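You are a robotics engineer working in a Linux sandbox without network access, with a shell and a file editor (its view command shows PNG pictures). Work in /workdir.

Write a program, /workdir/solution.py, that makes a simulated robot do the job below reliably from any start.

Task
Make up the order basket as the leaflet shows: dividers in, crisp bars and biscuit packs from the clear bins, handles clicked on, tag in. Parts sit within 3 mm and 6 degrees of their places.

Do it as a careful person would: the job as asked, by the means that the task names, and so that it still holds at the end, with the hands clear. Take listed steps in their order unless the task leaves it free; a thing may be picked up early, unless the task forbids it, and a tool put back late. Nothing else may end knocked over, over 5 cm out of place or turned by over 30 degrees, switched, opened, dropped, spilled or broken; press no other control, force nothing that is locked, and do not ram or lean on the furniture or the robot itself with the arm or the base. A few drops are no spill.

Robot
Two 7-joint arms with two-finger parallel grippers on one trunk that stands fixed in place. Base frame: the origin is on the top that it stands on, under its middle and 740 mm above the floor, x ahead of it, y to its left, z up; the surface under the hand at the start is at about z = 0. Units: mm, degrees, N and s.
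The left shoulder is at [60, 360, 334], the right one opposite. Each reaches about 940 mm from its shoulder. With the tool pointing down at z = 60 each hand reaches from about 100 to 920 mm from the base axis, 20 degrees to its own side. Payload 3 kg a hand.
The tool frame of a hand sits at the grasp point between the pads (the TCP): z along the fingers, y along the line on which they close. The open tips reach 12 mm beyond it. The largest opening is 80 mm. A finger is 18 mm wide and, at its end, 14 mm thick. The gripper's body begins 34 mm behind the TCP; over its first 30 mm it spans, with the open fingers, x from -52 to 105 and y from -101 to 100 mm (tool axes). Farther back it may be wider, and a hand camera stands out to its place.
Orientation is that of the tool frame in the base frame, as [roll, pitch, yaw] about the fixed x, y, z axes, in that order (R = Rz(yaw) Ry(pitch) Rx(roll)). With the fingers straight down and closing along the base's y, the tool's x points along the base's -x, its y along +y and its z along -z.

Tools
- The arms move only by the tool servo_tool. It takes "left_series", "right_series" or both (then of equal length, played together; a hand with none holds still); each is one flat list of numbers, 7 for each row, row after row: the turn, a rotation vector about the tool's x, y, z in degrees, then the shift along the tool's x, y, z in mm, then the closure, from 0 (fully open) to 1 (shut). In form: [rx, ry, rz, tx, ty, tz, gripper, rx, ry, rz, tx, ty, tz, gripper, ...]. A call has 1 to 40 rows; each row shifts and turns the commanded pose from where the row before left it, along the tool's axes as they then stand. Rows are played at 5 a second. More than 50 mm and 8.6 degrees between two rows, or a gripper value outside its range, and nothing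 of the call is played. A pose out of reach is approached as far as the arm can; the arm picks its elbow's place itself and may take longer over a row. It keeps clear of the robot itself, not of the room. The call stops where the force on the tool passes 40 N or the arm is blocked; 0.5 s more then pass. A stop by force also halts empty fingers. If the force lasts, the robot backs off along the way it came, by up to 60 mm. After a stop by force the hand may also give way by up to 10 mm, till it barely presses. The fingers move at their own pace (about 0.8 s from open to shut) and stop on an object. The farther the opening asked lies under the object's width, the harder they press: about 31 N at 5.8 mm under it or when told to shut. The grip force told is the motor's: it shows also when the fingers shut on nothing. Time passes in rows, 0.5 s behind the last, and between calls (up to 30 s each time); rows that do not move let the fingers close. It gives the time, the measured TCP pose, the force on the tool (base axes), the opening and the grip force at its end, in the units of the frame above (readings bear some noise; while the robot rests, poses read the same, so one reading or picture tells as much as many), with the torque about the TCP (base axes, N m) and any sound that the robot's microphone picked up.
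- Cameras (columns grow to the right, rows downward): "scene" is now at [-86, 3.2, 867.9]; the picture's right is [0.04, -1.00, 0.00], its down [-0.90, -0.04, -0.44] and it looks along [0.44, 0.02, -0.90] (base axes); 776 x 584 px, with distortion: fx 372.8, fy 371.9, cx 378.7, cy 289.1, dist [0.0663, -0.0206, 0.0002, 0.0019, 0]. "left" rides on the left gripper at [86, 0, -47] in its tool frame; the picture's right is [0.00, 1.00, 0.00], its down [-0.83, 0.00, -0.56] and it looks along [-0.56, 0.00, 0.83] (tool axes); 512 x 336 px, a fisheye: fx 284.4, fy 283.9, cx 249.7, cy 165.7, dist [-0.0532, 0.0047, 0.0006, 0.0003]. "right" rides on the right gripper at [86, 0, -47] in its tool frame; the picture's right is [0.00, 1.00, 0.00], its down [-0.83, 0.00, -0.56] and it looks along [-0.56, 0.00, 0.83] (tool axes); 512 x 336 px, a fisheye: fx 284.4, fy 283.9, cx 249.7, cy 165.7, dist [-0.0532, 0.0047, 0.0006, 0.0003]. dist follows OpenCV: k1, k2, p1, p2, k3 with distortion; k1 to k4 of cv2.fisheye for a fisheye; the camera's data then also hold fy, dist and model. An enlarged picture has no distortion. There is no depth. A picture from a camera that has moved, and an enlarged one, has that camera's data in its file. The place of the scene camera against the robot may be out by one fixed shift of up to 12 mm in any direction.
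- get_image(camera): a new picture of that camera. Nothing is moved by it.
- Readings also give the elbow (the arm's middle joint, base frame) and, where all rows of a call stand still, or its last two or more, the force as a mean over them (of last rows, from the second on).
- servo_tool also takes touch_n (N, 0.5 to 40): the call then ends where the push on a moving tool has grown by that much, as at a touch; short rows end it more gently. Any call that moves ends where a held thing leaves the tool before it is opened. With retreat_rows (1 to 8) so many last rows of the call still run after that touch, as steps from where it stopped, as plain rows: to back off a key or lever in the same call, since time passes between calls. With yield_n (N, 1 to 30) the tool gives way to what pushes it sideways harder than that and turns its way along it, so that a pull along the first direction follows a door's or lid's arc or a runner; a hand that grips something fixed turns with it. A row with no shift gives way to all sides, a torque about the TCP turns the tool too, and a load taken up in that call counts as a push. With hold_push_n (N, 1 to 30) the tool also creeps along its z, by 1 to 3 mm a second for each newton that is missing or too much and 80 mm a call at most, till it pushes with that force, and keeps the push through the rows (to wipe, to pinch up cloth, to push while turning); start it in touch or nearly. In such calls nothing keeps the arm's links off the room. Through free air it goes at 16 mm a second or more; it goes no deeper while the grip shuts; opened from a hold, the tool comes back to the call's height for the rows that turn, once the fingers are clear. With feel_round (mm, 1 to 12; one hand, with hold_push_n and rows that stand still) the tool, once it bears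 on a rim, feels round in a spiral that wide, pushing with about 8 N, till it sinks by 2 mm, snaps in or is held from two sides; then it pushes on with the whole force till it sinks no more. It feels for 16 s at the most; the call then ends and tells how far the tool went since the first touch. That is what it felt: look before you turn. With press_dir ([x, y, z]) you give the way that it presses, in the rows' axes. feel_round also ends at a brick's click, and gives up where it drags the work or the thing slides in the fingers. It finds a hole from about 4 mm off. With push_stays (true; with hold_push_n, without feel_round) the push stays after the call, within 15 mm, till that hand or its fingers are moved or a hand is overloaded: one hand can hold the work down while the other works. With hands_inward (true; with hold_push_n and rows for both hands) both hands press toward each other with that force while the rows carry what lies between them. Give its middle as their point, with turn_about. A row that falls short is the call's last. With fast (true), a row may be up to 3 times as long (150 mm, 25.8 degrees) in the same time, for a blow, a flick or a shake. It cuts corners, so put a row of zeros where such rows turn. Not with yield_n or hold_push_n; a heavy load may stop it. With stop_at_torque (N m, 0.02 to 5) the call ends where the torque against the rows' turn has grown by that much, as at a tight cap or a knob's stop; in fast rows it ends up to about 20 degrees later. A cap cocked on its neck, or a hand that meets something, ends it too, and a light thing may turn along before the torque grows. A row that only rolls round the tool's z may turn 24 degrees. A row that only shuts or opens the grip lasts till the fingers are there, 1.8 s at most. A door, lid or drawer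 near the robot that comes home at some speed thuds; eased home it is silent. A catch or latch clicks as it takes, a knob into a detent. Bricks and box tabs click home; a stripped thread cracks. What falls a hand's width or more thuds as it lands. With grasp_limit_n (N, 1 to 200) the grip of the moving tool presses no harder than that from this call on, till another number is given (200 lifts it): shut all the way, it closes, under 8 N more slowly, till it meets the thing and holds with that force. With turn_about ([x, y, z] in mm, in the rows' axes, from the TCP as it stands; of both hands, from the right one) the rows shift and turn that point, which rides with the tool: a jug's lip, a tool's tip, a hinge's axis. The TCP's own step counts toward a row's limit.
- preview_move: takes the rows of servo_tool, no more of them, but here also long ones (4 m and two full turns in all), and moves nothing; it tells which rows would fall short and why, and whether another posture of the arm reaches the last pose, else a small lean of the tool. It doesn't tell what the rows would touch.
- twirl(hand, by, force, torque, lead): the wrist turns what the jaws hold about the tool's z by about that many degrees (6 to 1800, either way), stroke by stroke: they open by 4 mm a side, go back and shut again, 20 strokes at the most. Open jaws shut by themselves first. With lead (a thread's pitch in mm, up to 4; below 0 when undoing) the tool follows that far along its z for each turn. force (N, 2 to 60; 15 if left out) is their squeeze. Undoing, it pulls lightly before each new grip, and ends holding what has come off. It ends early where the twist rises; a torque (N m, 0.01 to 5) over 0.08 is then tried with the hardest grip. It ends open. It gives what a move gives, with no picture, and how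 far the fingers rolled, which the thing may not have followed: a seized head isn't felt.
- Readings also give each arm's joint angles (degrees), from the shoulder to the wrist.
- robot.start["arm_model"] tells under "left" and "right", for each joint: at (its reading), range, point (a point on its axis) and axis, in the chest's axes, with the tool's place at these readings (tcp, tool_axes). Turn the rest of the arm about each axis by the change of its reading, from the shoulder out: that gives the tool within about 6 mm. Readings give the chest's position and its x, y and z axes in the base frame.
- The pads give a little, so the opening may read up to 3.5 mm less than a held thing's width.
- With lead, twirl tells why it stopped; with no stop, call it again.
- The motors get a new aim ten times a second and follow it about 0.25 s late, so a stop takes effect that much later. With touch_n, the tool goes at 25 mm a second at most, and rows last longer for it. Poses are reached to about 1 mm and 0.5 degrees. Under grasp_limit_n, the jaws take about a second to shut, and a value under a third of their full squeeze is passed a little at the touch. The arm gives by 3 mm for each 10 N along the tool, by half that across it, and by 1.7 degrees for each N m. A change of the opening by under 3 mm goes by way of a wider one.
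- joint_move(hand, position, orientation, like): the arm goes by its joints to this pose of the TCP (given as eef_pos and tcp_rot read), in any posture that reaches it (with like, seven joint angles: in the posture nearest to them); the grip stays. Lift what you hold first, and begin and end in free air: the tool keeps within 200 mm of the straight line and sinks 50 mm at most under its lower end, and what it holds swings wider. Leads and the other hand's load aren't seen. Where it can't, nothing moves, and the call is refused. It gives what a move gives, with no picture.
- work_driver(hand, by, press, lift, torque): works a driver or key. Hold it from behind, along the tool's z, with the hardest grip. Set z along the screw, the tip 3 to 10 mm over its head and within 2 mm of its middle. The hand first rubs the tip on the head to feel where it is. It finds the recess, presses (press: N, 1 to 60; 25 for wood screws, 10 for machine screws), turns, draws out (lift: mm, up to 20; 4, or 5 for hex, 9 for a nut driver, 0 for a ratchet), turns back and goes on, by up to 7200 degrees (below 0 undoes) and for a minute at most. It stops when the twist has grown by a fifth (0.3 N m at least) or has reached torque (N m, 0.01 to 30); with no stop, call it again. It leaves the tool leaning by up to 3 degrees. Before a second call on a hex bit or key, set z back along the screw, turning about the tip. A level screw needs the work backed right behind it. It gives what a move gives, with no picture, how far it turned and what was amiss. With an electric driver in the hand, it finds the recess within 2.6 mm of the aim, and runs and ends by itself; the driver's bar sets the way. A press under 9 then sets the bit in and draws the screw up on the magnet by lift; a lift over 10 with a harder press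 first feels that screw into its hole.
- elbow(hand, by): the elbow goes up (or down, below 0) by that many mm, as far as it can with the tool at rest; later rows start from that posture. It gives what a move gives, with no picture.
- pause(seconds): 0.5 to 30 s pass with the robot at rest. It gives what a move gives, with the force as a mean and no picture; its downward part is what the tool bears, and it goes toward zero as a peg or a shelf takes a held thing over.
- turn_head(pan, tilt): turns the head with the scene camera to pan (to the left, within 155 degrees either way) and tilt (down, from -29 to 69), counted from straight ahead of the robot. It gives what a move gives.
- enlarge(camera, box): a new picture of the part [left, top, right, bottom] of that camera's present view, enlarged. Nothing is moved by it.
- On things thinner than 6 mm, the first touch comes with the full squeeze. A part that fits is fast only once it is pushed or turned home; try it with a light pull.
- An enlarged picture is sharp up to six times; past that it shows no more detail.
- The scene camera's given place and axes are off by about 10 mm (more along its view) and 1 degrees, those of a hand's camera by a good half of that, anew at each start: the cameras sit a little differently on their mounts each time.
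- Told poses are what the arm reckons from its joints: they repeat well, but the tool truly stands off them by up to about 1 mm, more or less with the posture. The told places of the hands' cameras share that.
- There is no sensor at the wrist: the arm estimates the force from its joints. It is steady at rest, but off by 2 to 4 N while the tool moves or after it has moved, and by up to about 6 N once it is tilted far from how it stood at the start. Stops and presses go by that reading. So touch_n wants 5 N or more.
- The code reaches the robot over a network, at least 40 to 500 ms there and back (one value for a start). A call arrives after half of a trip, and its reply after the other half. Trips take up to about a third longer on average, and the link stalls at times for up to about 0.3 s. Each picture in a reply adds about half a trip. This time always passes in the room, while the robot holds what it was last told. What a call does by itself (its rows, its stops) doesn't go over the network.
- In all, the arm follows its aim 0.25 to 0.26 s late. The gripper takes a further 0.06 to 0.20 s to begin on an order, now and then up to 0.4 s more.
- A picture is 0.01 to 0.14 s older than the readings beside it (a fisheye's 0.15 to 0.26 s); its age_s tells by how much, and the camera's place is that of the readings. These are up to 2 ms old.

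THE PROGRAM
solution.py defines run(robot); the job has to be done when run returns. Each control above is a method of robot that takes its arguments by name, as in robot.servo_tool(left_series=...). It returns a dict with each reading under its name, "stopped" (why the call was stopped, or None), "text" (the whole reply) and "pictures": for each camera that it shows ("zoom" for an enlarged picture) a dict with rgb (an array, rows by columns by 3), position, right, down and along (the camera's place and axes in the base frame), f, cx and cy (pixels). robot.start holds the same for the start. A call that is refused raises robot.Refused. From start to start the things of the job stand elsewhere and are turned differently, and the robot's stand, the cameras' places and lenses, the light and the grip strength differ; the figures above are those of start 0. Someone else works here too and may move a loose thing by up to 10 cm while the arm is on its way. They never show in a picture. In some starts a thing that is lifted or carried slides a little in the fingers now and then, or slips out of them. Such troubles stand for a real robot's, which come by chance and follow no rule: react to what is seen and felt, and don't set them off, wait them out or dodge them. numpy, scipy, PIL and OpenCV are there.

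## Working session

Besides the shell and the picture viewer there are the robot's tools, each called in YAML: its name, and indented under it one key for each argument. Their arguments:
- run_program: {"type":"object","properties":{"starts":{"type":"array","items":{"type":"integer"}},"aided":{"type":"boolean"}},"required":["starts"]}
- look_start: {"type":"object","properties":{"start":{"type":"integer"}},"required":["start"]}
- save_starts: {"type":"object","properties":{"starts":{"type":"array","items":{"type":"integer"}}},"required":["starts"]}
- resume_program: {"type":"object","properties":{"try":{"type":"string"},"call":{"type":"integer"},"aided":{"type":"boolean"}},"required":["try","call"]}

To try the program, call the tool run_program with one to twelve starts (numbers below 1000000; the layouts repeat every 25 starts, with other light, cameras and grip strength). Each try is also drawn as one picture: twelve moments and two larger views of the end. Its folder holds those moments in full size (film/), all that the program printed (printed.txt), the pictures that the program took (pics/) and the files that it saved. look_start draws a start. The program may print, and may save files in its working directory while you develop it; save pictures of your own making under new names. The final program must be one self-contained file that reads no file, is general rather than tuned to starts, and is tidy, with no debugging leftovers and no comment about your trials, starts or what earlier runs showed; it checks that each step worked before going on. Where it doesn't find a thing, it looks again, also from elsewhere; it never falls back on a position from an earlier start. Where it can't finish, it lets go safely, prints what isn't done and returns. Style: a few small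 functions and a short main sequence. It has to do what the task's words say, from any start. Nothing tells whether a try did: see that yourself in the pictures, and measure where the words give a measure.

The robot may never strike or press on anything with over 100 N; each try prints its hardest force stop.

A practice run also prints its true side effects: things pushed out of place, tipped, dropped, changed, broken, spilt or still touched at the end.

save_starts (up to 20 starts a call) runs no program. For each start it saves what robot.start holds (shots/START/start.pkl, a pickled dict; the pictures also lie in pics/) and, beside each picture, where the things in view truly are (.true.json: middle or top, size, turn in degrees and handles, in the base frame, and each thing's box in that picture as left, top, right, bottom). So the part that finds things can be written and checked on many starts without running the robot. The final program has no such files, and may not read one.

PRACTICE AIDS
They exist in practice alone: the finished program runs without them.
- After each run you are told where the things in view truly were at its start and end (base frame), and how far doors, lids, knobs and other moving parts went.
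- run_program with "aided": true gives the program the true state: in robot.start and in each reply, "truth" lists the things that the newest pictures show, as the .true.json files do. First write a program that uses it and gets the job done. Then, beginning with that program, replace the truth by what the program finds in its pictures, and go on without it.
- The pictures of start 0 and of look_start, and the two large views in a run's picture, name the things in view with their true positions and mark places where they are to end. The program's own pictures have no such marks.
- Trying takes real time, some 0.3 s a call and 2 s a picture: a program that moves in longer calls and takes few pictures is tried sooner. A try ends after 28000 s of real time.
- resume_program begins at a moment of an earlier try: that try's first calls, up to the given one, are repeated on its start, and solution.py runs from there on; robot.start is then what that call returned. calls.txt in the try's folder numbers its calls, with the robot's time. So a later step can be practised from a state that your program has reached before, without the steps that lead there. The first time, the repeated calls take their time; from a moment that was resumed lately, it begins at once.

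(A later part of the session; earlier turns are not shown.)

run_program:
  starts: [1101,1103,1105,1107,1109,1111,1113,1115,1118,1120,1122,1124]
  aided: true

```text
start 1101: the program ran to its end; ended at 1166 s after 535 calls; force stops 0; side effects: none; picture: runs/043_start1101/film.png
truly, at the start (base frame, mm): small order basket middle [278.0, 114.0, 39.0], turned -90.0 degrees; basket divider middle [479.0, 251.0, 46.0], turned -86.0 degrees; basket divider middle [497.0, -18.0, 46.0], turned -86.0 degrees; pick-up tag middle [488.0, 116.0, 34.0], turned -86.0 degrees; crisp bar middle [395.0, 625.0, 14.0], turned -177.0 degrees; crisp bar middle [284.0, 500.0, 18.0], turned 105.0 degrees; crisp bar middle [586.0, 353.0, 14.0], turned -14.0 degrees; crisp bar middle [297.0, 402.0, 18.0], turned -92.0 degrees; milk biscuit pack middle [136.0, -6.0, 15.0], turned 90.0 degrees; milk biscuit pack middle [361.0, -189.0, 19.0], turned -93.0 degrees; peach biscuit pack middle [99.0, -198.0, 15.0], turned 16.0 degrees; peach biscuit pack middle [633.0, -299.0, 15.0], turned -92.0 degrees; clip-on handle middle [476.0, 460.0, 53.0], turned -1.0 degrees; clip-on handle middle [457.0, -255.0, 53.0], turned -2.0 degrees; leaflet middle [656.0, 38.0, 133.0], turned -94.0 degrees; left handle holder middle [476.0, 460.0, 10.0], turned -91.0 degrees
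truly, at the end (base frame, mm): small order basket middle [269.0, 113.0, 39.0], turned -88.0 degrees; basket divider middle [271.0, 34.0, 42.0], turned -178.0 degrees; basket divider middle [268.0, 191.0, 42.0], turned -179.0 degrees; pick-up tag middle [351.0, 115.0, 92.0], turned -88.0 degrees; crisp bar middle [269.0, 93.0, 18.0], turned 93.0 degrees; crisp bar middle [272.0, 57.0, 18.0], turned -87.0 degrees; crisp bar middle [268.0, 168.0, 18.0], turned -89.0 degrees; crisp bar middle [268.0, 130.0, 18.0], turned -88.0 degrees; milk biscuit pack middle [301.0, 240.0, 19.0], turned 2.0 degrees; milk biscuit pack middle [232.0, 238.0, 19.0], turned 0.0 degrees; peach biscuit pack middle [239.0, -15.0, 19.0], turned 1.0 degrees; peach biscuit pack middle [306.0, -11.0, 19.0], turned -179.0 degrees; clip-on handle middle [271.0, 57.0, 111.0], turned 92.0 degrees; clip-on handle middle [268.0, 169.0, 111.0], turned -88.0 degrees
The basket is made up.
Step score OK 1.9 mm 2 deg | d:1.3/0.5 b:1.2/1.1/1.9/1.5 m:1.3/0.2 p:1.3/1.1 h:0.3/0.1 t:0.8

start 1103: the program ran to its end; ended at 1046 s after 477 calls; force stops 0; side effects: none; picture: runs/043_start1103/film.png
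truly, at the start (base frame, mm): small order basket middle [322.0, -380.0, 39.0], turned -89.0 degrees; basket divider middle [454.0, -241.0, 46.0], turned -88.0 degrees; basket divider middle [462.0, -511.0, 46.0], turned -88.0 degrees; pick-up tag middle [458.0, -376.0, 34.0], turned -88.0 degrees; crisp bar middle [322.0, 47.0, 18.0], turned -92.0 degrees; crisp bar middle [154.0, -126.0, 14.0], turned -9.0 degrees; crisp bar middle [315.0, -67.0, 18.0], turned -92.0 degrees; crisp bar middle [312.0, -123.0, 18.0], turned -96.0 degrees; milk biscuit pack middle [146.0, -750.0, 15.0], turned -171.0 degrees; milk biscuit pack middle [182.0, -855.0, 15.0], turned -73.0 degrees; peach biscuit pack middle [344.0, -768.0, 19.0], turned -92.0 degrees; peach biscuit pack middle [94.0, -516.0, 15.0], turned -179.0 degrees; clip-on handle middle [494.0, -39.0, 53.0], turned -20.0 degrees; clip-on handle middle [543.0, -728.0, 53.0], turned 1.0 degrees; left handle holder middle [494.0, -39.0, 10.0], turned -110.0 degrees; low crisp bar bin middle [317.0, -38.0, 18.0], turned -94.0 degrees
truly, at the end (base frame, mm): small order basket middle [321.0, -378.0, 39.0], turned -89.0 degrees; basket divider middle [320.0, -299.0, 42.0], turned -179.0 degrees; basket divider middle [322.0, -456.0, 42.0], turned 1.0 degrees; pick-up tag middle [402.0, -376.0, 92.0], turned -89.0 degrees; crisp bar middle [321.0, -433.0, 18.0], turned -89.0 degrees; crisp bar middle [319.0, -359.0, 18.0], turned -89.0 degrees; crisp bar middle [320.0, -321.0, 18.0], turned 90.0 degrees; crisp bar middle [320.0, -397.0, 18.0], turned 92.0 degrees; milk biscuit pack middle [353.0, -250.0, 19.0], turned 0.0 degrees; milk biscuit pack middle [286.0, -252.0, 19.0], turned -1.0 degrees; peach biscuit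 pack middle [357.0, -502.0, 19.0], turned 0.0 degrees; peach biscuit pack middle [288.0, -505.0, 19.0], turned 180.0 degrees; clip-on handle middle [320.0, -322.0, 111.0], turned -89.0 degrees; clip-on handle middle [321.0, -434.0, 111.0], turned -89.0 degrees; decimal point tile middle [249.0, 811.0, 43.0], turned -90.0 degrees; number one tile middle [249.0, 877.0, 43.0], turned -90.0 degrees
The basket is made up.
Step score OK 1.6 mm 2 deg | d:0.4/0.9 b:0.7/1.4/1.6/1.2 m:1.4/1.2 p:1.4/0.9 h:0.1/0.7 t:0.7

start 1105: the program ran to its end; ended at 1352 s after 571 calls; force stops 0; side effects: none; picture: runs/043_start1105/film.png
truly, at the start (base frame, mm): small order basket middle [322.0, -109.0, 39.0], turned -91.0 degrees; basket divider middle [473.0, 49.0, 46.0], turned -90.0 degrees; basket divider middle [471.0, -221.0, 46.0], turned -90.0 degrees; pick-up tag middle [472.0, -86.0, 34.0], turned -90.0 degrees; crisp bar middle [313.0, 339.0, 18.0], turned -90.0 degrees; crisp bar middle [125.0, 124.0, 14.0], turned -6.0 degrees; crisp bar middle [310.0, 225.0, 18.0], turned -90.0 degrees; crisp bar middle [308.0, 168.0, 18.0], turned -94.0 degrees; milk biscuit pack middle [255.0, -385.0, 19.0], turned -172.0 degrees; milk biscuit pack middle [346.0, -388.0, 19.0], turned -1.0 degrees; peach biscuit pack middle [173.0, -144.0, 15.0], turned -164.0 degrees; peach biscuit pack middle [285.0, -563.0, 15.0], turned 5.0 degrees; clip-on handle middle [489.0, 268.0, 53.0], turned 29.0 degrees; clip-on handle middle [487.0, -446.0, 53.0], turned -30.0 degrees; leaflet middle [626.0, -96.0, 133.0], turned -95.0 degrees; right handle holder middle [487.0, -446.0, 10.0], turned -120.0 degrees
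truly, at the end (base frame, mm): small order basket middle [318.0, -112.0, 39.0], turned -91.0 degrees; basket divider middle [319.0, -34.0, 42.0], turned -1.0 degrees; basket divider middle [317.0, -191.0, 42.0], turned -1.0 degrees; pick-up tag middle [399.0, -113.0, 92.0], turned -91.0 degrees; crisp bar middle [318.0, -128.0, 18.0], turned -91.0 degrees; crisp bar middle [318.0, -167.0, 18.0], turned -91.0 degrees; crisp bar middle [318.0, -55.0, 18.0], turned 89.0 degrees; crisp bar middle [318.0, -93.0, 18.0], turned 89.0 degrees; milk biscuit pack middle [287.0, 15.0, 19.0], turned 0.0 degrees; milk biscuit pack middle [353.0, 14.0, 19.0], turned 178.0 degrees; peach biscuit pack middle [282.0, -236.0, 19.0], turned 180.0 degrees; peach biscuit pack middle [349.0, -238.0, 19.0], turned 178.0 degrees; clip-on handle middle [319.0, -56.0, 111.0], turned 89.0 degrees; clip-on handle middle [317.0, -168.0, 111.0], turned 89.0 degrees
Step 5: there is no room for the hand
The basket is made up.
Step score OK 2.7 mm 1 deg | d:1.1/0.3 b:1.2/1.5/0.4/2.7 m:1.1/1.1 p:1.1/1.4 h:0.1/0.1 t:0.3

start 1107: the program ran to its end; ended at 1152 s after 536 calls; force stops 0; side effects: none; picture: runs/043_start1107/film.png
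truly, at the start (base frame, mm): small order basket middle [322.0, -36.0, 39.0], turned -89.0 degrees; basket divider middle [502.0, 75.0, 46.0], turned -97.0 degrees; basket divider middle [468.0, -193.0, 46.0], turned -97.0 degrees; pick-up tag middle [485.0, -59.0, 34.0], turned -97.0 degrees; crisp bar middle [344.0, 407.0, 18.0], turned -90.0 degrees; crisp bar middle [342.0, 350.0, 18.0], turned -93.0 degrees; crisp bar middle [340.0, 293.0, 18.0], turned -91.0 degrees; crisp bar middle [338.0, 236.0, 18.0], turned -94.0 degrees; milk biscuit pack middle [140.0, -190.0, 15.0], turned 178.0 degrees; milk biscuit pack middle [302.0, -378.0, 19.0], turned 45.0 degrees; peach biscuit pack middle [324.0, -527.0, 15.0], turned -106.0 degrees; peach biscuit pack middle [604.0, -393.0, 15.0], turned 23.0 degrees; clip-on handle middle [529.0, 316.0, 53.0], turned 2.0 degrees; clip-on handle middle [446.0, -388.0, 53.0], turned 0.0 degrees; leaflet middle [661.0, -55.0, 133.0], turned -92.0 degrees; left handle holder middle [529.0, 316.0, 10.0], turned -88.0 degrees
truly, at the end (base frame, mm): small order basket middle [319.0, -40.0, 39.0], turned -89.0 degrees; basket divider middle [320.0, -119.0, 42.0], turned 2.0 degrees; basket divider middle [318.0, 38.0, 42.0], turned 1.0 degrees; pick-up tag middle [400.0, -39.0, 92.0], turned -89.0 degrees; crisp bar middle [318.0, -58.0, 18.0], turned 90.0 degrees; crisp bar middle [318.0, 16.0, 18.0], turned 92.0 degrees; crisp bar middle [320.0, -96.0, 18.0], turned 91.0 degrees; crisp bar middle [318.0, -21.0, 18.0], turned -89.0 degrees; milk biscuit pack middle [281.0, 85.0, 19.0], turned -180.0 degrees; milk biscuit pack middle [351.0, 86.0, 19.0], turned -180.0 degrees; peach biscuit pack middle [287.0, -165.0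, 19.0], turned 1.0 degrees; peach biscuit pack middle [354.0, -166.0, 19.0], turned 2.0 degrees; clip-on handle middle [320.0, -96.0, 111.0], turned 91.0 degrees; clip-on handle middle [318.0, 16.0, 111.0], turned -89.0 degrees
Step 7: the milk is not where it was
The basket is made up.
Step score OK 2.0 mm 1 deg | d:1.0/0.3 b:0.2/0.3/0.8/1.5 m:0.5/2.0 p:1.1/1.6 h:0.1/0.1 t:0.3

start 1109: the program ran to its end; ended at 2075 s after 840 calls; force stops 0; side effects: none; picture: runs/043_start1109/film.png
truly, at the start (base frame, mm): small order basket middle [344.0, -195.0, 39.0], turned -96.0 degrees; basket divider middle [494.0, -59.0, 46.0], turned -90.0 degrees; basket divider middle [493.0, -329.0, 46.0], turned -90.0 degrees; pick-up tag middle [493.0, -194.0, 34.0], turned -90.0 degrees; crisp bar middle [326.0, 243.0, 18.0], turned -93.0 degrees; crisp bar middle [97.0, -150.0, 14.0], turned 176.0 degrees; crisp bar middle [317.0, 129.0, 18.0], turned -93.0 degrees; crisp bar middle [312.0, 72.0, 18.0], turned -97.0 degrees; milk biscuit pack middle [329.0, -676.0, 15.0], turned 160.0 degrees; milk biscuit pack middle [553.0, -594.0, 15.0], turned 169.0 degrees; peach biscuit pack middle [355.0, -552.0, 19.0], turned -88.0 degrees; clip-on handle middle [511.0, 132.0, 53.0], turned -2.0 degrees; clip-on handle middle [464.0, -579.0, 53.0], turned -10.0 degrees; right handle holder middle [464.0, -579.0, 10.0], turned -100.0 degrees; low biscuit pack bin middle [310.0, -510.0, 18.0], turned -90.0 degrees; leaflet middle [656.0, -230.0, 133.0], turned -87.0 degrees
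truly, at the end (base frame, mm): small order basket middle [340.0, -195.0, 39.0], turned -96.0 degrees; basket divider middle [348.0, -116.0, 42.0], turned -5.0 degrees; basket divider middle [332.0, -274.0, 42.0], turned 174.0 degrees; pick-up tag middle [493.0, -194.0, 34.0], turned -90.0 degrees; crisp bar middle [335.0, -214.0, 18.0], turned -96.0 degrees; crisp bar middle [334.0, -256.0, 18.0], turned -97.0 degrees; crisp bar middle [344.0, -139.0, 18.0], turned 83.0 degrees; crisp bar middle [341.0, -176.0, 18.0], turned 83.0 degrees; milk biscuit pack middle [387.0, -72.0, 19.0], turned 174.0 degrees; milk biscuit pack middle [318.0, -65.0, 19.0], turned 173.0 degrees; peach biscuit pack middle [297.0, -162.0, 47.0], turned 175.0 degrees; peach biscuit pack middle [361.0, -322.0, 19.0], turned -4.0 degrees; clip-on handle middle [511.0, 132.0, 53.0], turned -2.0 degrees; clip-on handle middle [464.0, -579.0, 53.0], turned -10.0 degrees
arm was stopped: stopped (right hand): the held thing left the tool; the commanded pose is now the measured one
Step 10: the peach is not where it was
Step 10: no peach was found within reach
Step 10: no peach was found within reach
Step 10: no peach was found within reach
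Step 10: no peach was found within reach
Step 10: no peach was found within reach
Step 10: no peach was found within reach
Step 10: no peach was found within reach
Step 10: no peach was found within reach
Step 10: no peach was found within reach
Step 10: no peach was found within reach
Not done: peach, handle, handle, tag
Step score BAD 357.8 mm 86 deg | d:0.5/0.5 b:1.8/5.1/1.0/3.1 m:1.2/1.7 p:1.8/68.0 h:322.9/357.8 t:93.3

start 1111: the program ran to its end; ended at 1109 s after 531 calls; force stops 0; side effects: none; picture: runs/043_start1111/film.png
truly, at the start (base frame, mm): small order basket middle [323.0, -288.0, 39.0], turned -94.0 degrees; basket divider middle [492.0, -155.0, 46.0], turned -90.0 degrees; basket divider middle [490.0, -425.0, 46.0], turned -90.0 degrees; pick-up tag middle [491.0, -290.0, 34.0], turned -90.0 degrees; crisp bar middle [207.0, 144.0, 18.0], turned -75.0 degrees; crisp bar middle [220.0, 89.0, 18.0], turned -78.0 degrees; crisp bar middle [233.0, 34.0, 18.0], turned -75.0 degrees; crisp bar middle [587.0, 60.0, 14.0], turned -158.0 degrees; milk biscuit pack middle [632.0, -578.0, 15.0], turned -123.0 degrees; milk biscuit pack middle [292.0, -648.0, 19.0], turned 166.0 degrees; peach biscuit pack middle [189.0, -581.0, 15.0], turned 122.0 degrees; peach biscuit pack middle [375.0, -700.0, 19.0], turned -87.0 degrees; clip-on handle middle [416.0, 103.0, 53.0], turned 15.0 degrees; clip-on handle middle [477.0, -644.0, 53.0], turned 1.0 degrees; right handle holder middle [477.0, -644.0, 10.0], turned -89.0 degrees; leaflet middle [666.0, -284.0, 133.0], turned -90.0 degrees
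truly, at the end (base frame, mm): small order basket middle [323.0, -288.0, 39.0], turned -93.0 degrees; basket divider middle [327.0, -210.0, 42.0], turned -3.0 degrees; basket divider middle [319.0, -367.0, 42.0], turned -3.0 degrees; pick-up tag middle [404.0, -294.0, 92.0], turned -93.0 degrees; crisp bar middle [322.0, -306.0, 18.0], turned -94.0 degrees; crisp bar middle [323.0, -271.0, 18.0], turned -93.0 degrees; crisp bar middle [320.0, -343.0, 18.0], turned -93.0 degrees; crisp bar middle [325.0, -233.0, 18.0], turned -93.0 degrees; milk biscuit pack middle [296.0, -161.0, 19.0], turned 176.0 degrees; milk biscuit pack middle [364.0, -164.0, 19.0], turned 176.0 degrees; peach biscuit pack middle [350.0, -416.0, 19.0], turned 177.0 degrees; peach biscuit pack middle [281.0, -412.0, 19.0], turned 176.0 degrees; clip-on handle middle [326.0, -233.0, 111.0], turned 87.0 degrees; clip-on handle middle [320.0, -344.0, 111.0], turned 87.0 degrees
The basket is made up.
Step score OK 1.7 mm 1 deg | d:0.7/0.4 b:1.4/1.5/1.7/1.0 m:0.4/0.4 p:0.0/1.2 h:0.6/0.3 t:1.2

start 1113: the program ran to its end; ended at 1259 s after 578 calls; force stops 0; side effects: none; picture: runs/043_start1113/film.png
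truly, at the start (base frame, mm): small order basket middle [269.0, -394.0, 39.0], turned -107.0 degrees; basket divider middle [471.0, -264.0, 46.0], turned -87.0 degrees; basket divider middle [486.0, -534.0, 46.0], turned -87.0 degrees; pick-up tag middle [479.0, -399.0, 34.0], turned -87.0 degrees; crisp bar middle [320.0, 47.0, 18.0], turned -87.0 degrees; crisp bar middle [321.0, -10.0, 18.0], turned -90.0 degrees; crisp bar middle [115.0, -52.0, 14.0], turned -30.0 degrees; crisp bar middle [323.0, -124.0, 18.0], turned -91.0 degrees; milk biscuit pack middle [326.0, -662.0, 19.0], turned -128.0 degrees; milk biscuit pack middle [538.0, -751.0, 15.0], turned 136.0 degrees; peach biscuit pack middle [338.0, -854.0, 15.0], turned 60.0 degrees; clip-on handle middle [521.0, -25.0, 53.0], turned 7.0 degrees; clip-on handle middle [451.0, -727.0, 53.0], turned 1.0 degrees; leaflet middle [646.0, -461.0, 133.0], turned -92.0 degrees; left handle holder middle [521.0, -25.0, 10.0], turned -83.0 degrees; divider holder middle [479.0, -399.0, 10.0], turned -87.0 degrees
truly, at the end (base frame, mm): small order basket middle [269.0, -394.0, 39.0], turned -107.0 degrees; basket divider middle [292.0, -318.0, 42.0], turned 163.0 degrees; basket divider middle [502.0, -578.0, 52.0], turned -87.0 degrees; pick-up tag middle [478.0, -399.0, 34.0], turned -87.0 degrees; crisp bar middle [320.0, 47.0, 18.0], turned -87.0 degrees; crisp bar middle [321.0, -10.0, 18.0], turned -90.0 degrees; crisp bar middle [115.0, -52.0, 14.0], turned -30.0 degrees; crisp bar middle [323.0, -124.0, 18.0], turned -91.0 degrees; milk biscuit pack middle [326.0, -662.0, 19.0], turned -128.0 degrees; milk biscuit pack middle [538.0, -751.0, 15.0], turned 136.0 degrees; peach biscuit pack middle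 [338.0, -854.0, 15.0], turned 60.0 degrees; peach biscuit pack middle [74.0, -619.0, 15.0], turned -21.0 degrees; clip-on handle middle [521.0, -25.0, 53.0], turned 7.0 degrees; clip-on handle middle [451.0, -727.0, 53.0], turned 1.0 degrees; decimal point tile middle [249.0, 811.0, 43.0], turned -90.0 degrees; number one tile middle [249.0, 877.0, 43.0], turned -90.0 degrees
anded pose is now the measured one
Step 2: the divider is not where it was
Step 2: no divider was found within reach
Step 2: no divider was found within reach
Step 2: no divider was found within reach
Step 2: no divider was found within reach
Step 2: no divider was found within reach
Step 2: no divider was found within reach
Step 2: no divider was found within reach
Step 2: no divider was found within reach
Step 2: no divider was found within reach
Step 2: no divider was found within reach
Not done: divider, bar, bar, bar, bar, milk, milk, peach, peach, handle, handle, tag
Step score BAD 401.9 mm 72 deg | d:0.4/158.4 b:219.4/331.4/256.7/294.0 m:378.8/401.9 p:212.9/170.0 h:398.0/347.6 t:145.0

start 1115: the program ran to its end; ended at 1195 s after 491 calls; force stops 0; side effects: none; picture: runs/043_start1115/film.png
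truly, at the start (base frame, mm): small order basket middle [270.0, -545.0, 39.0], turned -90.0 degrees; basket divider middle [420.0, -418.0, 46.0], turned -82.0 degrees; basket divider middle [457.0, -686.0, 46.0], turned -82.0 degrees; pick-up tag middle [438.0, -552.0, 34.0], turned -82.0 degrees; crisp bar middle [292.0, -92.0, 18.0], turned -94.0 degrees; crisp bar middle [286.0, -149.0, 18.0], turned -97.0 degrees; crisp bar middle [372.0, -39.0, 14.0], turned -94.0 degrees; crisp bar middle [274.0, -262.0, 18.0], turned -98.0 degrees; milk biscuit pack middle [292.0, -807.0, 19.0], turned 87.0 degrees; milk biscuit pack middle [-2.0, -626.0, 15.0], turned -85.0 degrees; peach biscuit pack middle [309.0, -1010.0, 15.0], turned 59.0 degrees; peach biscuit pack middle [305.0, -902.0, 19.0], turned -88.0 degrees; clip-on handle middle [454.0, -186.0, 53.0], turned -10.0 degrees; clip-on handle middle [504.0, -889.0, 53.0], turned 29.0 degrees; low biscuit pack bin middle [260.0, -860.0, 18.0], turned -90.0 degrees; left handle holder middle [454.0, -186.0, 10.0], turned -100.0 degrees
truly, at the end (base frame, mm): small order basket middle [271.0, -545.0, 39.0], turned -91.0 degrees; basket divider middle [271.0, -624.0, 42.0], turned 179.0 degrees; basket divider middle [272.0, -467.0, 42.0], turned -1.0 degrees; pick-up tag middle [353.0, -547.0, 92.0], turned -91.0 degrees; crisp bar middle [272.0, -525.0, 18.0], turned 90.0 degrees; crisp bar middle [271.0, -601.0, 18.0], turned 90.0 degrees; crisp bar middle [271.0, -490.0, 18.0], turned 90.0 degrees; crisp bar middle [271.0, -565.0, 18.0], turned -90.0 degrees; milk biscuit pack middle [239.0, -418.0, 19.0], turned 180.0 degrees; milk biscuit pack middle [307.0, -420.0, 19.0], turned -3.0 degrees; peach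 biscuit pack middle [303.0, -672.0, 19.0], turned -1.0 degrees; peach biscuit pack middle [238.0, -670.0, 19.0], turned -179.0 degrees; clip-on handle middle [272.0, -489.0, 111.0], turned -91.0 degrees; clip-on handle middle [271.0, -601.0, 111.0], turned -91.0 degrees; number one tile middle [199.0, 727.0, 43.0], turned -90.0 degrees; decimal point tile middle [199.0, 661.0, 43.0], turned -90.0 degrees
Step 4: the bar is not where it was
The basket is made up.
Step score OK 2.5 mm 2 deg | d:1.0/0.8 b:1.6/0.6/1.4/1.2 m:0.4/0.6 p:0.7/2.5 h:0.1/0.5 t:1.1

start 1118: the program ran to its end; ended at 1151 s after 527 calls; force stops 0; side effects: none; picture: runs/043_start1118/film.png
truly, at the start (base frame, mm): small order basket middle [354.0, -391.0, 39.0], turned -90.0 degrees; basket divider middle [520.0, -255.0, 46.0], turned -94.0 degrees; basket divider middle [501.0, -524.0, 46.0], turned -94.0 degrees; pick-up tag middle [510.0, -390.0, 34.0], turned -94.0 degrees; crisp bar middle [326.0, 68.0, 18.0], turned -85.0 degrees; crisp bar middle [596.0, -81.0, 14.0], turned 31.0 degrees; crisp bar middle [102.0, -177.0, 14.0], turned 31.0 degrees; crisp bar middle [324.0, -66.0, 18.0], turned 95.0 degrees; milk biscuit pack middle [72.0, -605.0, 15.0], turned -146.0 degrees; milk biscuit pack middle [355.0, -668.0, 19.0], turned -92.0 degrees; peach biscuit pack middle [307.0, -762.0, 19.0], turned -118.0 degrees; peach biscuit pack middle [584.0, -671.0, 15.0], turned 43.0 degrees; clip-on handle middle [464.0, -46.0, 53.0], turned -4.0 degrees; clip-on handle middle [446.0, -778.0, 53.0], turned -1.0 degrees; left handle holder middle [464.0, -46.0, 10.0], turned -94.0 degrees; low biscuit pack bin middle [310.0, -710.0, 18.0], turned -90.0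 degrees
truly, at the end (base frame, mm): small order basket middle [353.0, -395.0, 39.0], turned -90.0 degrees; basket divider middle [354.0, -316.0, 42.0], turned 179.0 degrees; basket divider middle [353.0, -474.0, 42.0], turned 180.0 degrees; pick-up tag middle [433.0, -395.0, 92.0], turned -90.0 degrees; crisp bar middle [354.0, -377.0, 18.0], turned -90.0 degrees; crisp bar middle [352.0, -451.0, 18.0], turned 91.0 degrees; crisp bar middle [353.0, -414.0, 18.0], turned -90.0 degrees; crisp bar middle [353.0, -339.0, 18.0], turned 90.0 degrees; milk biscuit pack middle [318.0, -270.0, 19.0], turned -1.0 degrees; milk biscuit pack middle [388.0, -269.0, 19.0], turned -1.0 degrees; peach biscuit pack middle [319.0, -522.0, 19.0], turned 180.0 degrees; peach biscuit pack middle [385.0, -520.0, 19.0], turned 179.0 degrees; clip-on handle middle [353.0, -339.0, 111.0], turned -90.0 degrees; clip-on handle middle [353.0, -451.0, 111.0], turned 90.0 degrees; decimal point tile middle [249.0, 811.0, 43.0], turned -90.0 degrees; number one tile middle [249.0, 877.0, 43.0], turned -90.0 degrees
Step 11: the handle does not go in
The basket is made up.
Step score OK 2.1 mm 2 deg | d:0.9/0.1 b:0.3/0.9/1.3/0.3 m:0.9/1.6 p:2.1/1.1 h:0.1/0.1 t:1.0

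start 1120: the program ran to its end; ended at 1092 s after 504 calls; force stops 0; side effects: none; picture: runs/043_start1120/film.png
truly, at the start (base frame, mm): small order basket middle [322.0, -89.0, 39.0], turned -91.0 degrees; basket divider middle [458.0, 49.0, 46.0], turned -90.0 degrees; basket divider middle [457.0, -221.0, 46.0], turned -90.0 degrees; pick-up tag middle [457.0, -86.0, 34.0], turned -90.0 degrees; crisp bar middle [405.0, 400.0, 14.0], turned 87.0 degrees; crisp bar middle [315.0, 279.0, 18.0], turned -91.0 degrees; crisp bar middle [530.0, 192.0, 14.0], turned -12.0 degrees; crisp bar middle [172.0, 112.0, 14.0], turned -167.0 degrees; milk biscuit pack middle [241.0, -390.0, 19.0], turned -83.0 degrees; milk biscuit pack middle [117.0, -171.0, 15.0], turned 44.0 degrees; peach biscuit pack middle [530.0, -292.0, 15.0], turned 11.0 degrees; peach biscuit pack middle [554.0, -408.0, 15.0], turned 6.0 degrees; clip-on handle middle [456.0, 240.0, 53.0], turned -2.0 degrees; clip-on handle middle [441.0, -470.0, 53.0], turned 0.0 degrees; left handle holder middle [456.0, 240.0, 10.0], turned -92.0 degrees; leaflet middle [674.0, -95.0, 133.0], turned -90.0 degrees
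truly, at the end (base frame, mm): small order basket middle [319.0, -91.0, 39.0], turned -90.0 degrees; basket divider middle [319.0, -12.0, 42.0], turned 0.0 degrees; basket divider middle [319.0, -170.0, 42.0], turned 0.0 degrees; pick-up tag middle [400.0, -91.0, 92.0], turned -90.0 degrees; crisp bar middle [318.0, -72.0, 18.0], turned 89.0 degrees; crisp bar middle [320.0, -35.0, 18.0], turned -90.0 degrees; crisp bar middle [319.0, -110.0, 18.0], turned 89.0 degrees; crisp bar middle [319.0, -148.0, 18.0], turned -90.0 degrees; milk biscuit pack middle [286.0, 35.0, 19.0], turned 0.0 degrees; milk biscuit pack middle [354.0, 35.0, 19.0], turned 0.0 degrees; peach biscuit pack middle [284.0, -217.0, 19.0], turned 0.0 degrees; peach biscuit pack middle [351.0, -216.0, 19.0], turned 179.0 degrees; clip-on handle middle [319.0, -35.0, 111.0], turned -90.0 degrees; clip-on handle middle [319.0, -147.0, 111.0], turned -90.0 degrees
The basket is made up.
Step score OK 2.2 mm 1 deg | d:0.0/0.0 b:1.0/0.8/1.0/0.2 m:1.0/1.0 p:2.2/1.0 h:0.0/0.0 t:0.0

start 1122: the program ran to its end; ended at 1344 s after 533 calls; force stops 0; side effects: none; picture: runs/043_start1122/film.png
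truly, at the start (base frame, mm): small order basket middle [321.0, 101.0, 39.0], turned -91.0 degrees; basket divider middle [454.0, 259.0, 46.0], turned -89.0 degrees; basket divider middle [458.0, -11.0, 46.0], turned -89.0 degrees; pick-up tag middle [456.0, 124.0, 34.0], turned -89.0 degrees; crisp bar middle [372.0, 642.0, 14.0], turned -105.0 degrees; crisp bar middle [288.0, 466.0, 18.0], turned -94.0 degrees; crisp bar middle [285.0, 409.0, 18.0], turned -91.0 degrees; crisp bar middle [441.0, 417.0, 14.0], turned -24.0 degrees; milk biscuit pack middle [110.0, -103.0, 15.0], turned 11.0 degrees; milk biscuit pack middle [304.0, -219.0, 19.0], turned -94.0 degrees; peach biscuit pack middle [155.0, -224.0, 15.0], turned 4.0 degrees; peach biscuit pack middle [310.0, -336.0, 15.0], turned -82.0 degrees; clip-on handle middle [520.0, 348.0, 53.0], turned 0.0 degrees; clip-on handle middle [478.0, -227.0, 53.0], turned -19.0 degrees; left handle holder middle [520.0, 348.0, 10.0], turned -90.0 degrees; leaflet middle [674.0, 105.0, 133.0], turned -90.0 degrees
truly, at the end (base frame, mm): small order basket middle [315.0, 104.0, 39.0], turned -91.0 degrees; basket divider middle [314.0, 26.0, 42.0], turned 179.0 degrees; basket divider middle [317.0, 183.0, 42.0], turned 179.0 degrees; pick-up tag middle [397.0, 103.0, 92.0], turned -91.0 degrees; crisp bar middle [315.0, 47.0, 18.0], turned -92.0 degrees; crisp bar middle [317.0, 123.0, 18.0], turned -90.0 degrees; crisp bar middle [316.0, 86.0, 18.0], turned -90.0 degrees; crisp bar middle [317.0, 161.0, 18.0], turned 90.0 degrees; milk biscuit pack middle [282.0, 230.0, 19.0], turned 178.0 degrees; milk biscuit pack middle [352.0, 231.0, 19.0], turned -2.0 degrees; peach biscuit pack middle [346.0, -23.0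, 19.0], turned 0.0 degrees; peach biscuit pack middle [279.0, -21.0, 19.0], turned -1.0 degrees; clip-on handle middle [314.0, 48.0, 111.0], turned 89.0 degrees; clip-on handle middle [316.0, 160.0, 111.0], turned -91.0 degrees
Step 10: the peach is not where it was
The basket is made up.
Step score OK 1.7 mm 1 deg | d:0.5/1.0 b:1.1/1.1/1.5/1.4 m:1.7/1.4 p:1.1/0.4 h:0.1/0.2 t:0.9

start 1124: the program ran to its end; ended at 1421 s after 605 calls; force stops 0; side effects: none; picture: runs/043_start1124/film.png
truly, at the start (base frame, mm): small order basket middle [223.0, 102.0, 39.0], turned -99.0 degrees; basket divider middle [486.0, 245.0, 46.0], turned -99.0 degrees; basket divider middle [445.0, -22.0, 46.0], turned -99.0 degrees; pick-up tag middle [465.0, 111.0, 34.0], turned -99.0 degrees; crisp bar middle [293.0, 544.0, 18.0], turned -97.0 degrees; crisp bar middle [283.0, 488.0, 18.0], turned -100.0 degrees; crisp bar middle [595.0, 451.0, 14.0], turned 52.0 degrees; crisp bar middle [264.0, 375.0, 18.0], turned -101.0 degrees; milk biscuit pack middle [105.0, -187.0, 15.0], turned 173.0 degrees; milk biscuit pack middle [313.0, -168.0, 19.0], turned -15.0 degrees; peach biscuit pack middle [473.0, -254.0, 15.0], turned -40.0 degrees; peach biscuit pack middle [355.0, -252.0, 19.0], turned -88.0 degrees; clip-on handle middle [438.0, 477.0, 53.0], turned 13.0 degrees; clip-on handle middle [578.0, -221.0, 53.0], turned -2.0 degrees; leaflet middle [674.0, 105.0, 133.0], turned -90.0 degrees; divider holder middle [465.0, 111.0, 10.0], turned -99.0 degrees
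truly, at the end (base frame, mm): small order basket middle [219.0, 104.0, 39.0], turned -99.0 degrees; basket divider middle [231.0, 181.0, 42.0], turned 171.0 degrees; basket divider middle [206.0, 26.0, 42.0], turned 171.0 degrees; pick-up tag middle [299.0, 91.0, 92.0], turned -99.0 degrees; crisp bar middle [220.0, 122.0, 18.0], turned -99.0 degrees; crisp bar middle [209.0, 49.0, 18.0], turned -99.0 degrees; crisp bar middle [227.0, 160.0, 18.0], turned 81.0 degrees; crisp bar middle [217.0, 86.0, 18.0], turned -97.0 degrees; milk biscuit pack middle [205.0, 235.0, 19.0], turned -10.0 degrees; milk biscuit pack middle [273.0, 222.0, 19.0], turned 170.0 degrees; peach biscuit pack middle [232.0, -26.0, 19.0], turned -10.0 degrees; peach biscuit pack middle [165.0, -15.0, 19.0], turned -11.0 degrees; clip-on handle middle [210.0, 48.0, 111.0], turned -99.0 degrees; clip-on handle middle [228.0, 159.0, 111.0], turned -99.0 degrees
The basket is made up.
Step score OK 1.9 mm 2 deg | d:0.9/0.5 b:1.1/1.3/1.9/1.2 m:1.0/1.4 p:0.6/0.5 h:0.2/0.5 t:0.1
```

```bash
cd /workdir && cat tr.sh && cat runs/043_start1109/printed.txt | head -20; cat runs/043_start1113/printed.txt | head; grep -n "left the tool" runs/043_start1109/trace.txt runs/043_start1113/trace.txt | cut -c1-250; head -70 runs/043_start1113/trace.txt | cut -c1-220
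```

```text
# usage: tr.sh run start [grep pattern]
cut -c1-200 /workdir/runs/$1_start$2/trace.txt | sed 's/the force on the tool changed by as much as was asked.*/TOUCH/; s/measured/meas/; s/vs truth/~/; s/lined: held/held/; s/basket/b/; s/, /,/g; s/ 0\.0 y/ y/g; s/ t0)/)/g' | grep -v "TOUCH'}$" | grep -E "${3:-.}"
arm was stopped: stopped (right hand): the held thing left the tool; the commanded pose is now the measured one
Step 10: the peach is not where it was
Step 10: no peach was found within reach
Step 10: no peach was found within reach
Step 10: no peach was found within reach
Step 10: no peach was found within reach
Step 10: no peach was found within reach
Step 10: no peach was found within reach
Step 10: no peach was found within reach
Step 10: no peach was found within reach
Step 10: no peach was found within reach
Step 10: no peach was found within reach
Not done: peach, handle, handle, tag
Step score BAD 357.8 mm 86 deg | d:0.5/0.5 b:1.8/5.1/1.0/3.1 m:1.2/1.7 p:1.8/68.0 h:322.9/357.8 t:93.3
anded pose is now the measured one
Step 2: the divider is not where it was
Step 2: no divider was found within reach
Step 2: no divider was found within reach
Step 2: no divider was found within reach
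Step 2: no divider was found within reach
Step 2: no divider was found within reach
Step 2: no divider was found within reach
Step 2: no divider was found within reach
Step 2: no divider was found within reach
runs/043_start1109/trace.txt:128:   [357 joint_move t=906] {'stopped': 'stopped (right hand): the held thing left the tool', 'heard': 'thud', 'stopped (right hand)': 'the held thing left the tool'}
runs/043_start1109/trace.txt:129:Step 10: the arm was stopped: stopped (right hand): the held thing left the tool; the commanded pose is now the measured one
runs/043_start1113/trace.txt:14:   [76 servo_tool t=164] {'stopped': 'stopped in row 6 (right hand): the held thing left the tool'}
runs/043_start1113/trace.txt:15:Step 2: the arm was stopped: stopped in row 6 (right hand): the held thing left the tool; the commanded pose is now the measured one
[40 t=70] camera right 4 [6.5, 2.0, -13.8]
[40 t=70] camera left 0 [0.0, 0.0, 0.0]
[40 t=70] stock ['right'] pos(259,202)0.34 boa(472,291)0.20 bas(269,-394)0.00 lea(552,-457)0.28 han(452,-725)0.67 han(520,-25)0.26 bar(321,-124)1.15 bar(321,-11)0.77 bar(319,46)0.72 bar(115,-52)0.52 pea(75,-618)0.76 pea(
[40 t=70] PICK divider [470.7, -264.2] right cost 3.5 [0.0, 62.0] 30 4 (0, 0, 0)
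[45 t=109]   seen (0.8 -0.7 0.0 y0.1 t0)
[51 t=120]   picked 3.5 3.5
[55 t=126]   lined: held 0.58/0.92/0.85 (1.2 -0.1 -0.0 y0.0 t0) slid [-0.0, 0.0, -0.3] pitch -0.0 basket 1.00/0.87/0.77 (-0.4 -0.2 0.0 y0.0 t0) fall 0 tilt 0 cam 180/0
[57 t=128]   lined: held 0.57/0.96/0.88 (1.3 -0.7 -0.0 y0.0 t0) slid [-0.0, 0.0, -0.3] pitch -0.0 basket 0.59/0.82/0.72 (0.5 -0.1 0.0 y0.0 t0) fall 0 tilt 0 cam 180/0
   [60 servo_tool t=138] {'stopped': 'stopped in row 16 (right hand): TOUCH'}
[60 t=138]   lowered True (0, 0) [-1.4, 0.5, 0.2] [0.5, -0.2, 1.4]
[65 t=145]   measured divider True 1.00/0.78/0.53 [0.0, 0.0, 0.0] yaw 0.0 vs truth (-1.2 -0.9 0.0 y0.1 t0) basket 1.00/0.88/0.78 (0.5 -1.3 0.0 y0.1 t0)
[65 t=145] PICK divider [484.9, -531.6] right cost 4.6 [0.0, 62.0] 30 4 (180, 0, 0)
[70 t=154]   seen (-0.5 -0.9 0.0 y0.3 t0)
   [76 servo_tool t=164] {'stopped': 'stopped in row 6 (right hand): the held thing left the tool'}
Step 2: the arm was stopped: stopped in row 6 (right hand): the held thing left the tool; the commanded pose is now the measured one
[77 t=165] PICK divider [485.0, -533.6] right cost 5.6 [0.0, 62.0] 30 4 (0, 0, 0)
Step 2: the divider is not where it was
[129 t=250] stock ['right'] pos(259,202)0.34 boa(472,291)0.20 bas(268,-393)0.00 lea(557,-455)0.13 han(450,-727)1.93 han(521,-26)1.25 bar(324,-126)2.63 bar(322,-11)1.72 bar(320,47)1.95 bar(114,-53)1.68 pea(75,-618)2.17 pe
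Step 2: no divider was found within reach
[177 t=354] stock ['right'] pos(259,202)0.34 boa(472,291)0.20 bas(268,-394)0.00 lea(553,-457)0.28 han(450,-723)3.69 han(521,-25)2.92 bar(324,-124)4.30 bar(321,-11)3.48 bar(320,46)3.51 bar(115,-53)2.97 pea(76,-618)2.84 pe
Step 2: no divider was found within reach
[227 t=464] stock ['right'] pos(259,202)0.34 boa(472,291)0.20 bas(268,-394)0.00 lea(549,-460)0.30 han(451,-726)5.12 han(521,-26)3.95 bar(322,-125)5.97 bar(320,-12)4.80 bar(319,45)4.93 bar(114,-53)4.35 pea(72,-618)3.53 pe
Step 2: no divider was found within reach
[276 t=572] stock ['right'] pos(259,202)0.34 boa(472,291)0.20 bas(269,-394)0.00 lea(550,-458)0.20 han(450,-727)6.38 han(521,-26)4.87 bar(323,-125)7.26 bar(321,-10)5.76 bar(320,48)6.12 bar(114,-55)5.27 pea(74,-621)4.44 pe
Step 2: no divider was found within reach
[324 t=679] stock ['right'] pos(259,202)0.34 boa(472,291)0.20 bas(268,-393)0.00 lea(552,-457)0.29 han(451,-724)8.18 han(521,-24)6.53 bar(324,-126)8.97 bar(320,-11)7.52 bar(319,46)7.65 bar(115,-53)6.54 pea(75,-619)5.11 pe
Step 2: no divider was found within reach
[374 t=786] stock ['right'] pos(259,202)0.34 boa(472,291)0.20 bas(269,-395)0.00 lea(548,-461)0.31 han(451,-726)9.61 han(521,-26)7.55 bar(323,-124)10.59 bar(321,-12)8.85 bar(319,45)9.02 bar(114,-53)8.00 pea(73,-618)5.83 p
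Step 2: no divider was found within reach
[423 t=891] stock ['right'] pos(259,202)0.34 boa(472,291)0.20 bas(268,-393)0.00 lea(556,-455)0.14 han(449,-728)10.86 han(521,-26)8.52 bar(323,-125)11.81 bar(321,-10)9.84 bar(319,48)10.25 bar(114,-53)8.95 pea(75,-618)6.73
Step 2: no divider was found within reach
[471 t=998] stock ['right'] pos(259,202)0.34 boa(472,291)0.20 bas(268,-394)0.00 lea(552,-457)0.26 han(451,-725)12.62 han(521,-24)10.18 bar(323,-124)13.48 bar(322,-10)11.51 bar(321,47)11.82 bar(114,-53)10.18 pea(73,-617)7
Step 2: no divider was found within reach
[521 t=1106] stock ['right'] pos(259,202)0.34 boa(472,291)0.20 bas(268,-393)0.00 lea(550,-458)0.30 han(452,-726)14.10 han(521,-26)11.20 bar(323,-124)15.08 bar(320,-11)12.82 bar(319,46)13.22 bar(114,-53)11.61 pea(72,-618)
Step 2: no divider was found within reach
[570 t=1214] stock ['right'] pos(259,202)0.34 boa(472,291)0.20 bas(269,-393)0.00 lea(557,-455)0.14 han(450,-727)15.31 han(521,-26)12.09 bar(325,-126)16.39 bar(323,-11)13.76 bar(322,47)14.41 bar(114,-53)12.59 pea(76,-618)
Step 2: no divider was found within reach
Not done: divider, bar, bar, bar, bar, milk, milk, peach, peach, handle, handle, tag
Step score BAD 401.9 mm 72 deg | d:0.4/158.4 b:219.4/331.4/256.7/294.0 m:378.8/401.9 p:212.9/170.0 h:398.0/347.6 t:145.0
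errors {'divider': [[-0.1, 0.4, 0.0, -0.0], [-0.1, 158.4, 0.0, -0.0]], 'bar': [[-27.0, 217.8, 0.0, 16.0], [-27.0, 330.3, 0.0, 16.0], [-27.0, 255.3, 0.0, 16.0], [-27.0, 292.8, 0.0, 16.0]], 'milk': [[365.7, 98.7, 0.0, 69.0
[576 t=1257] end; cpu 662.2
```

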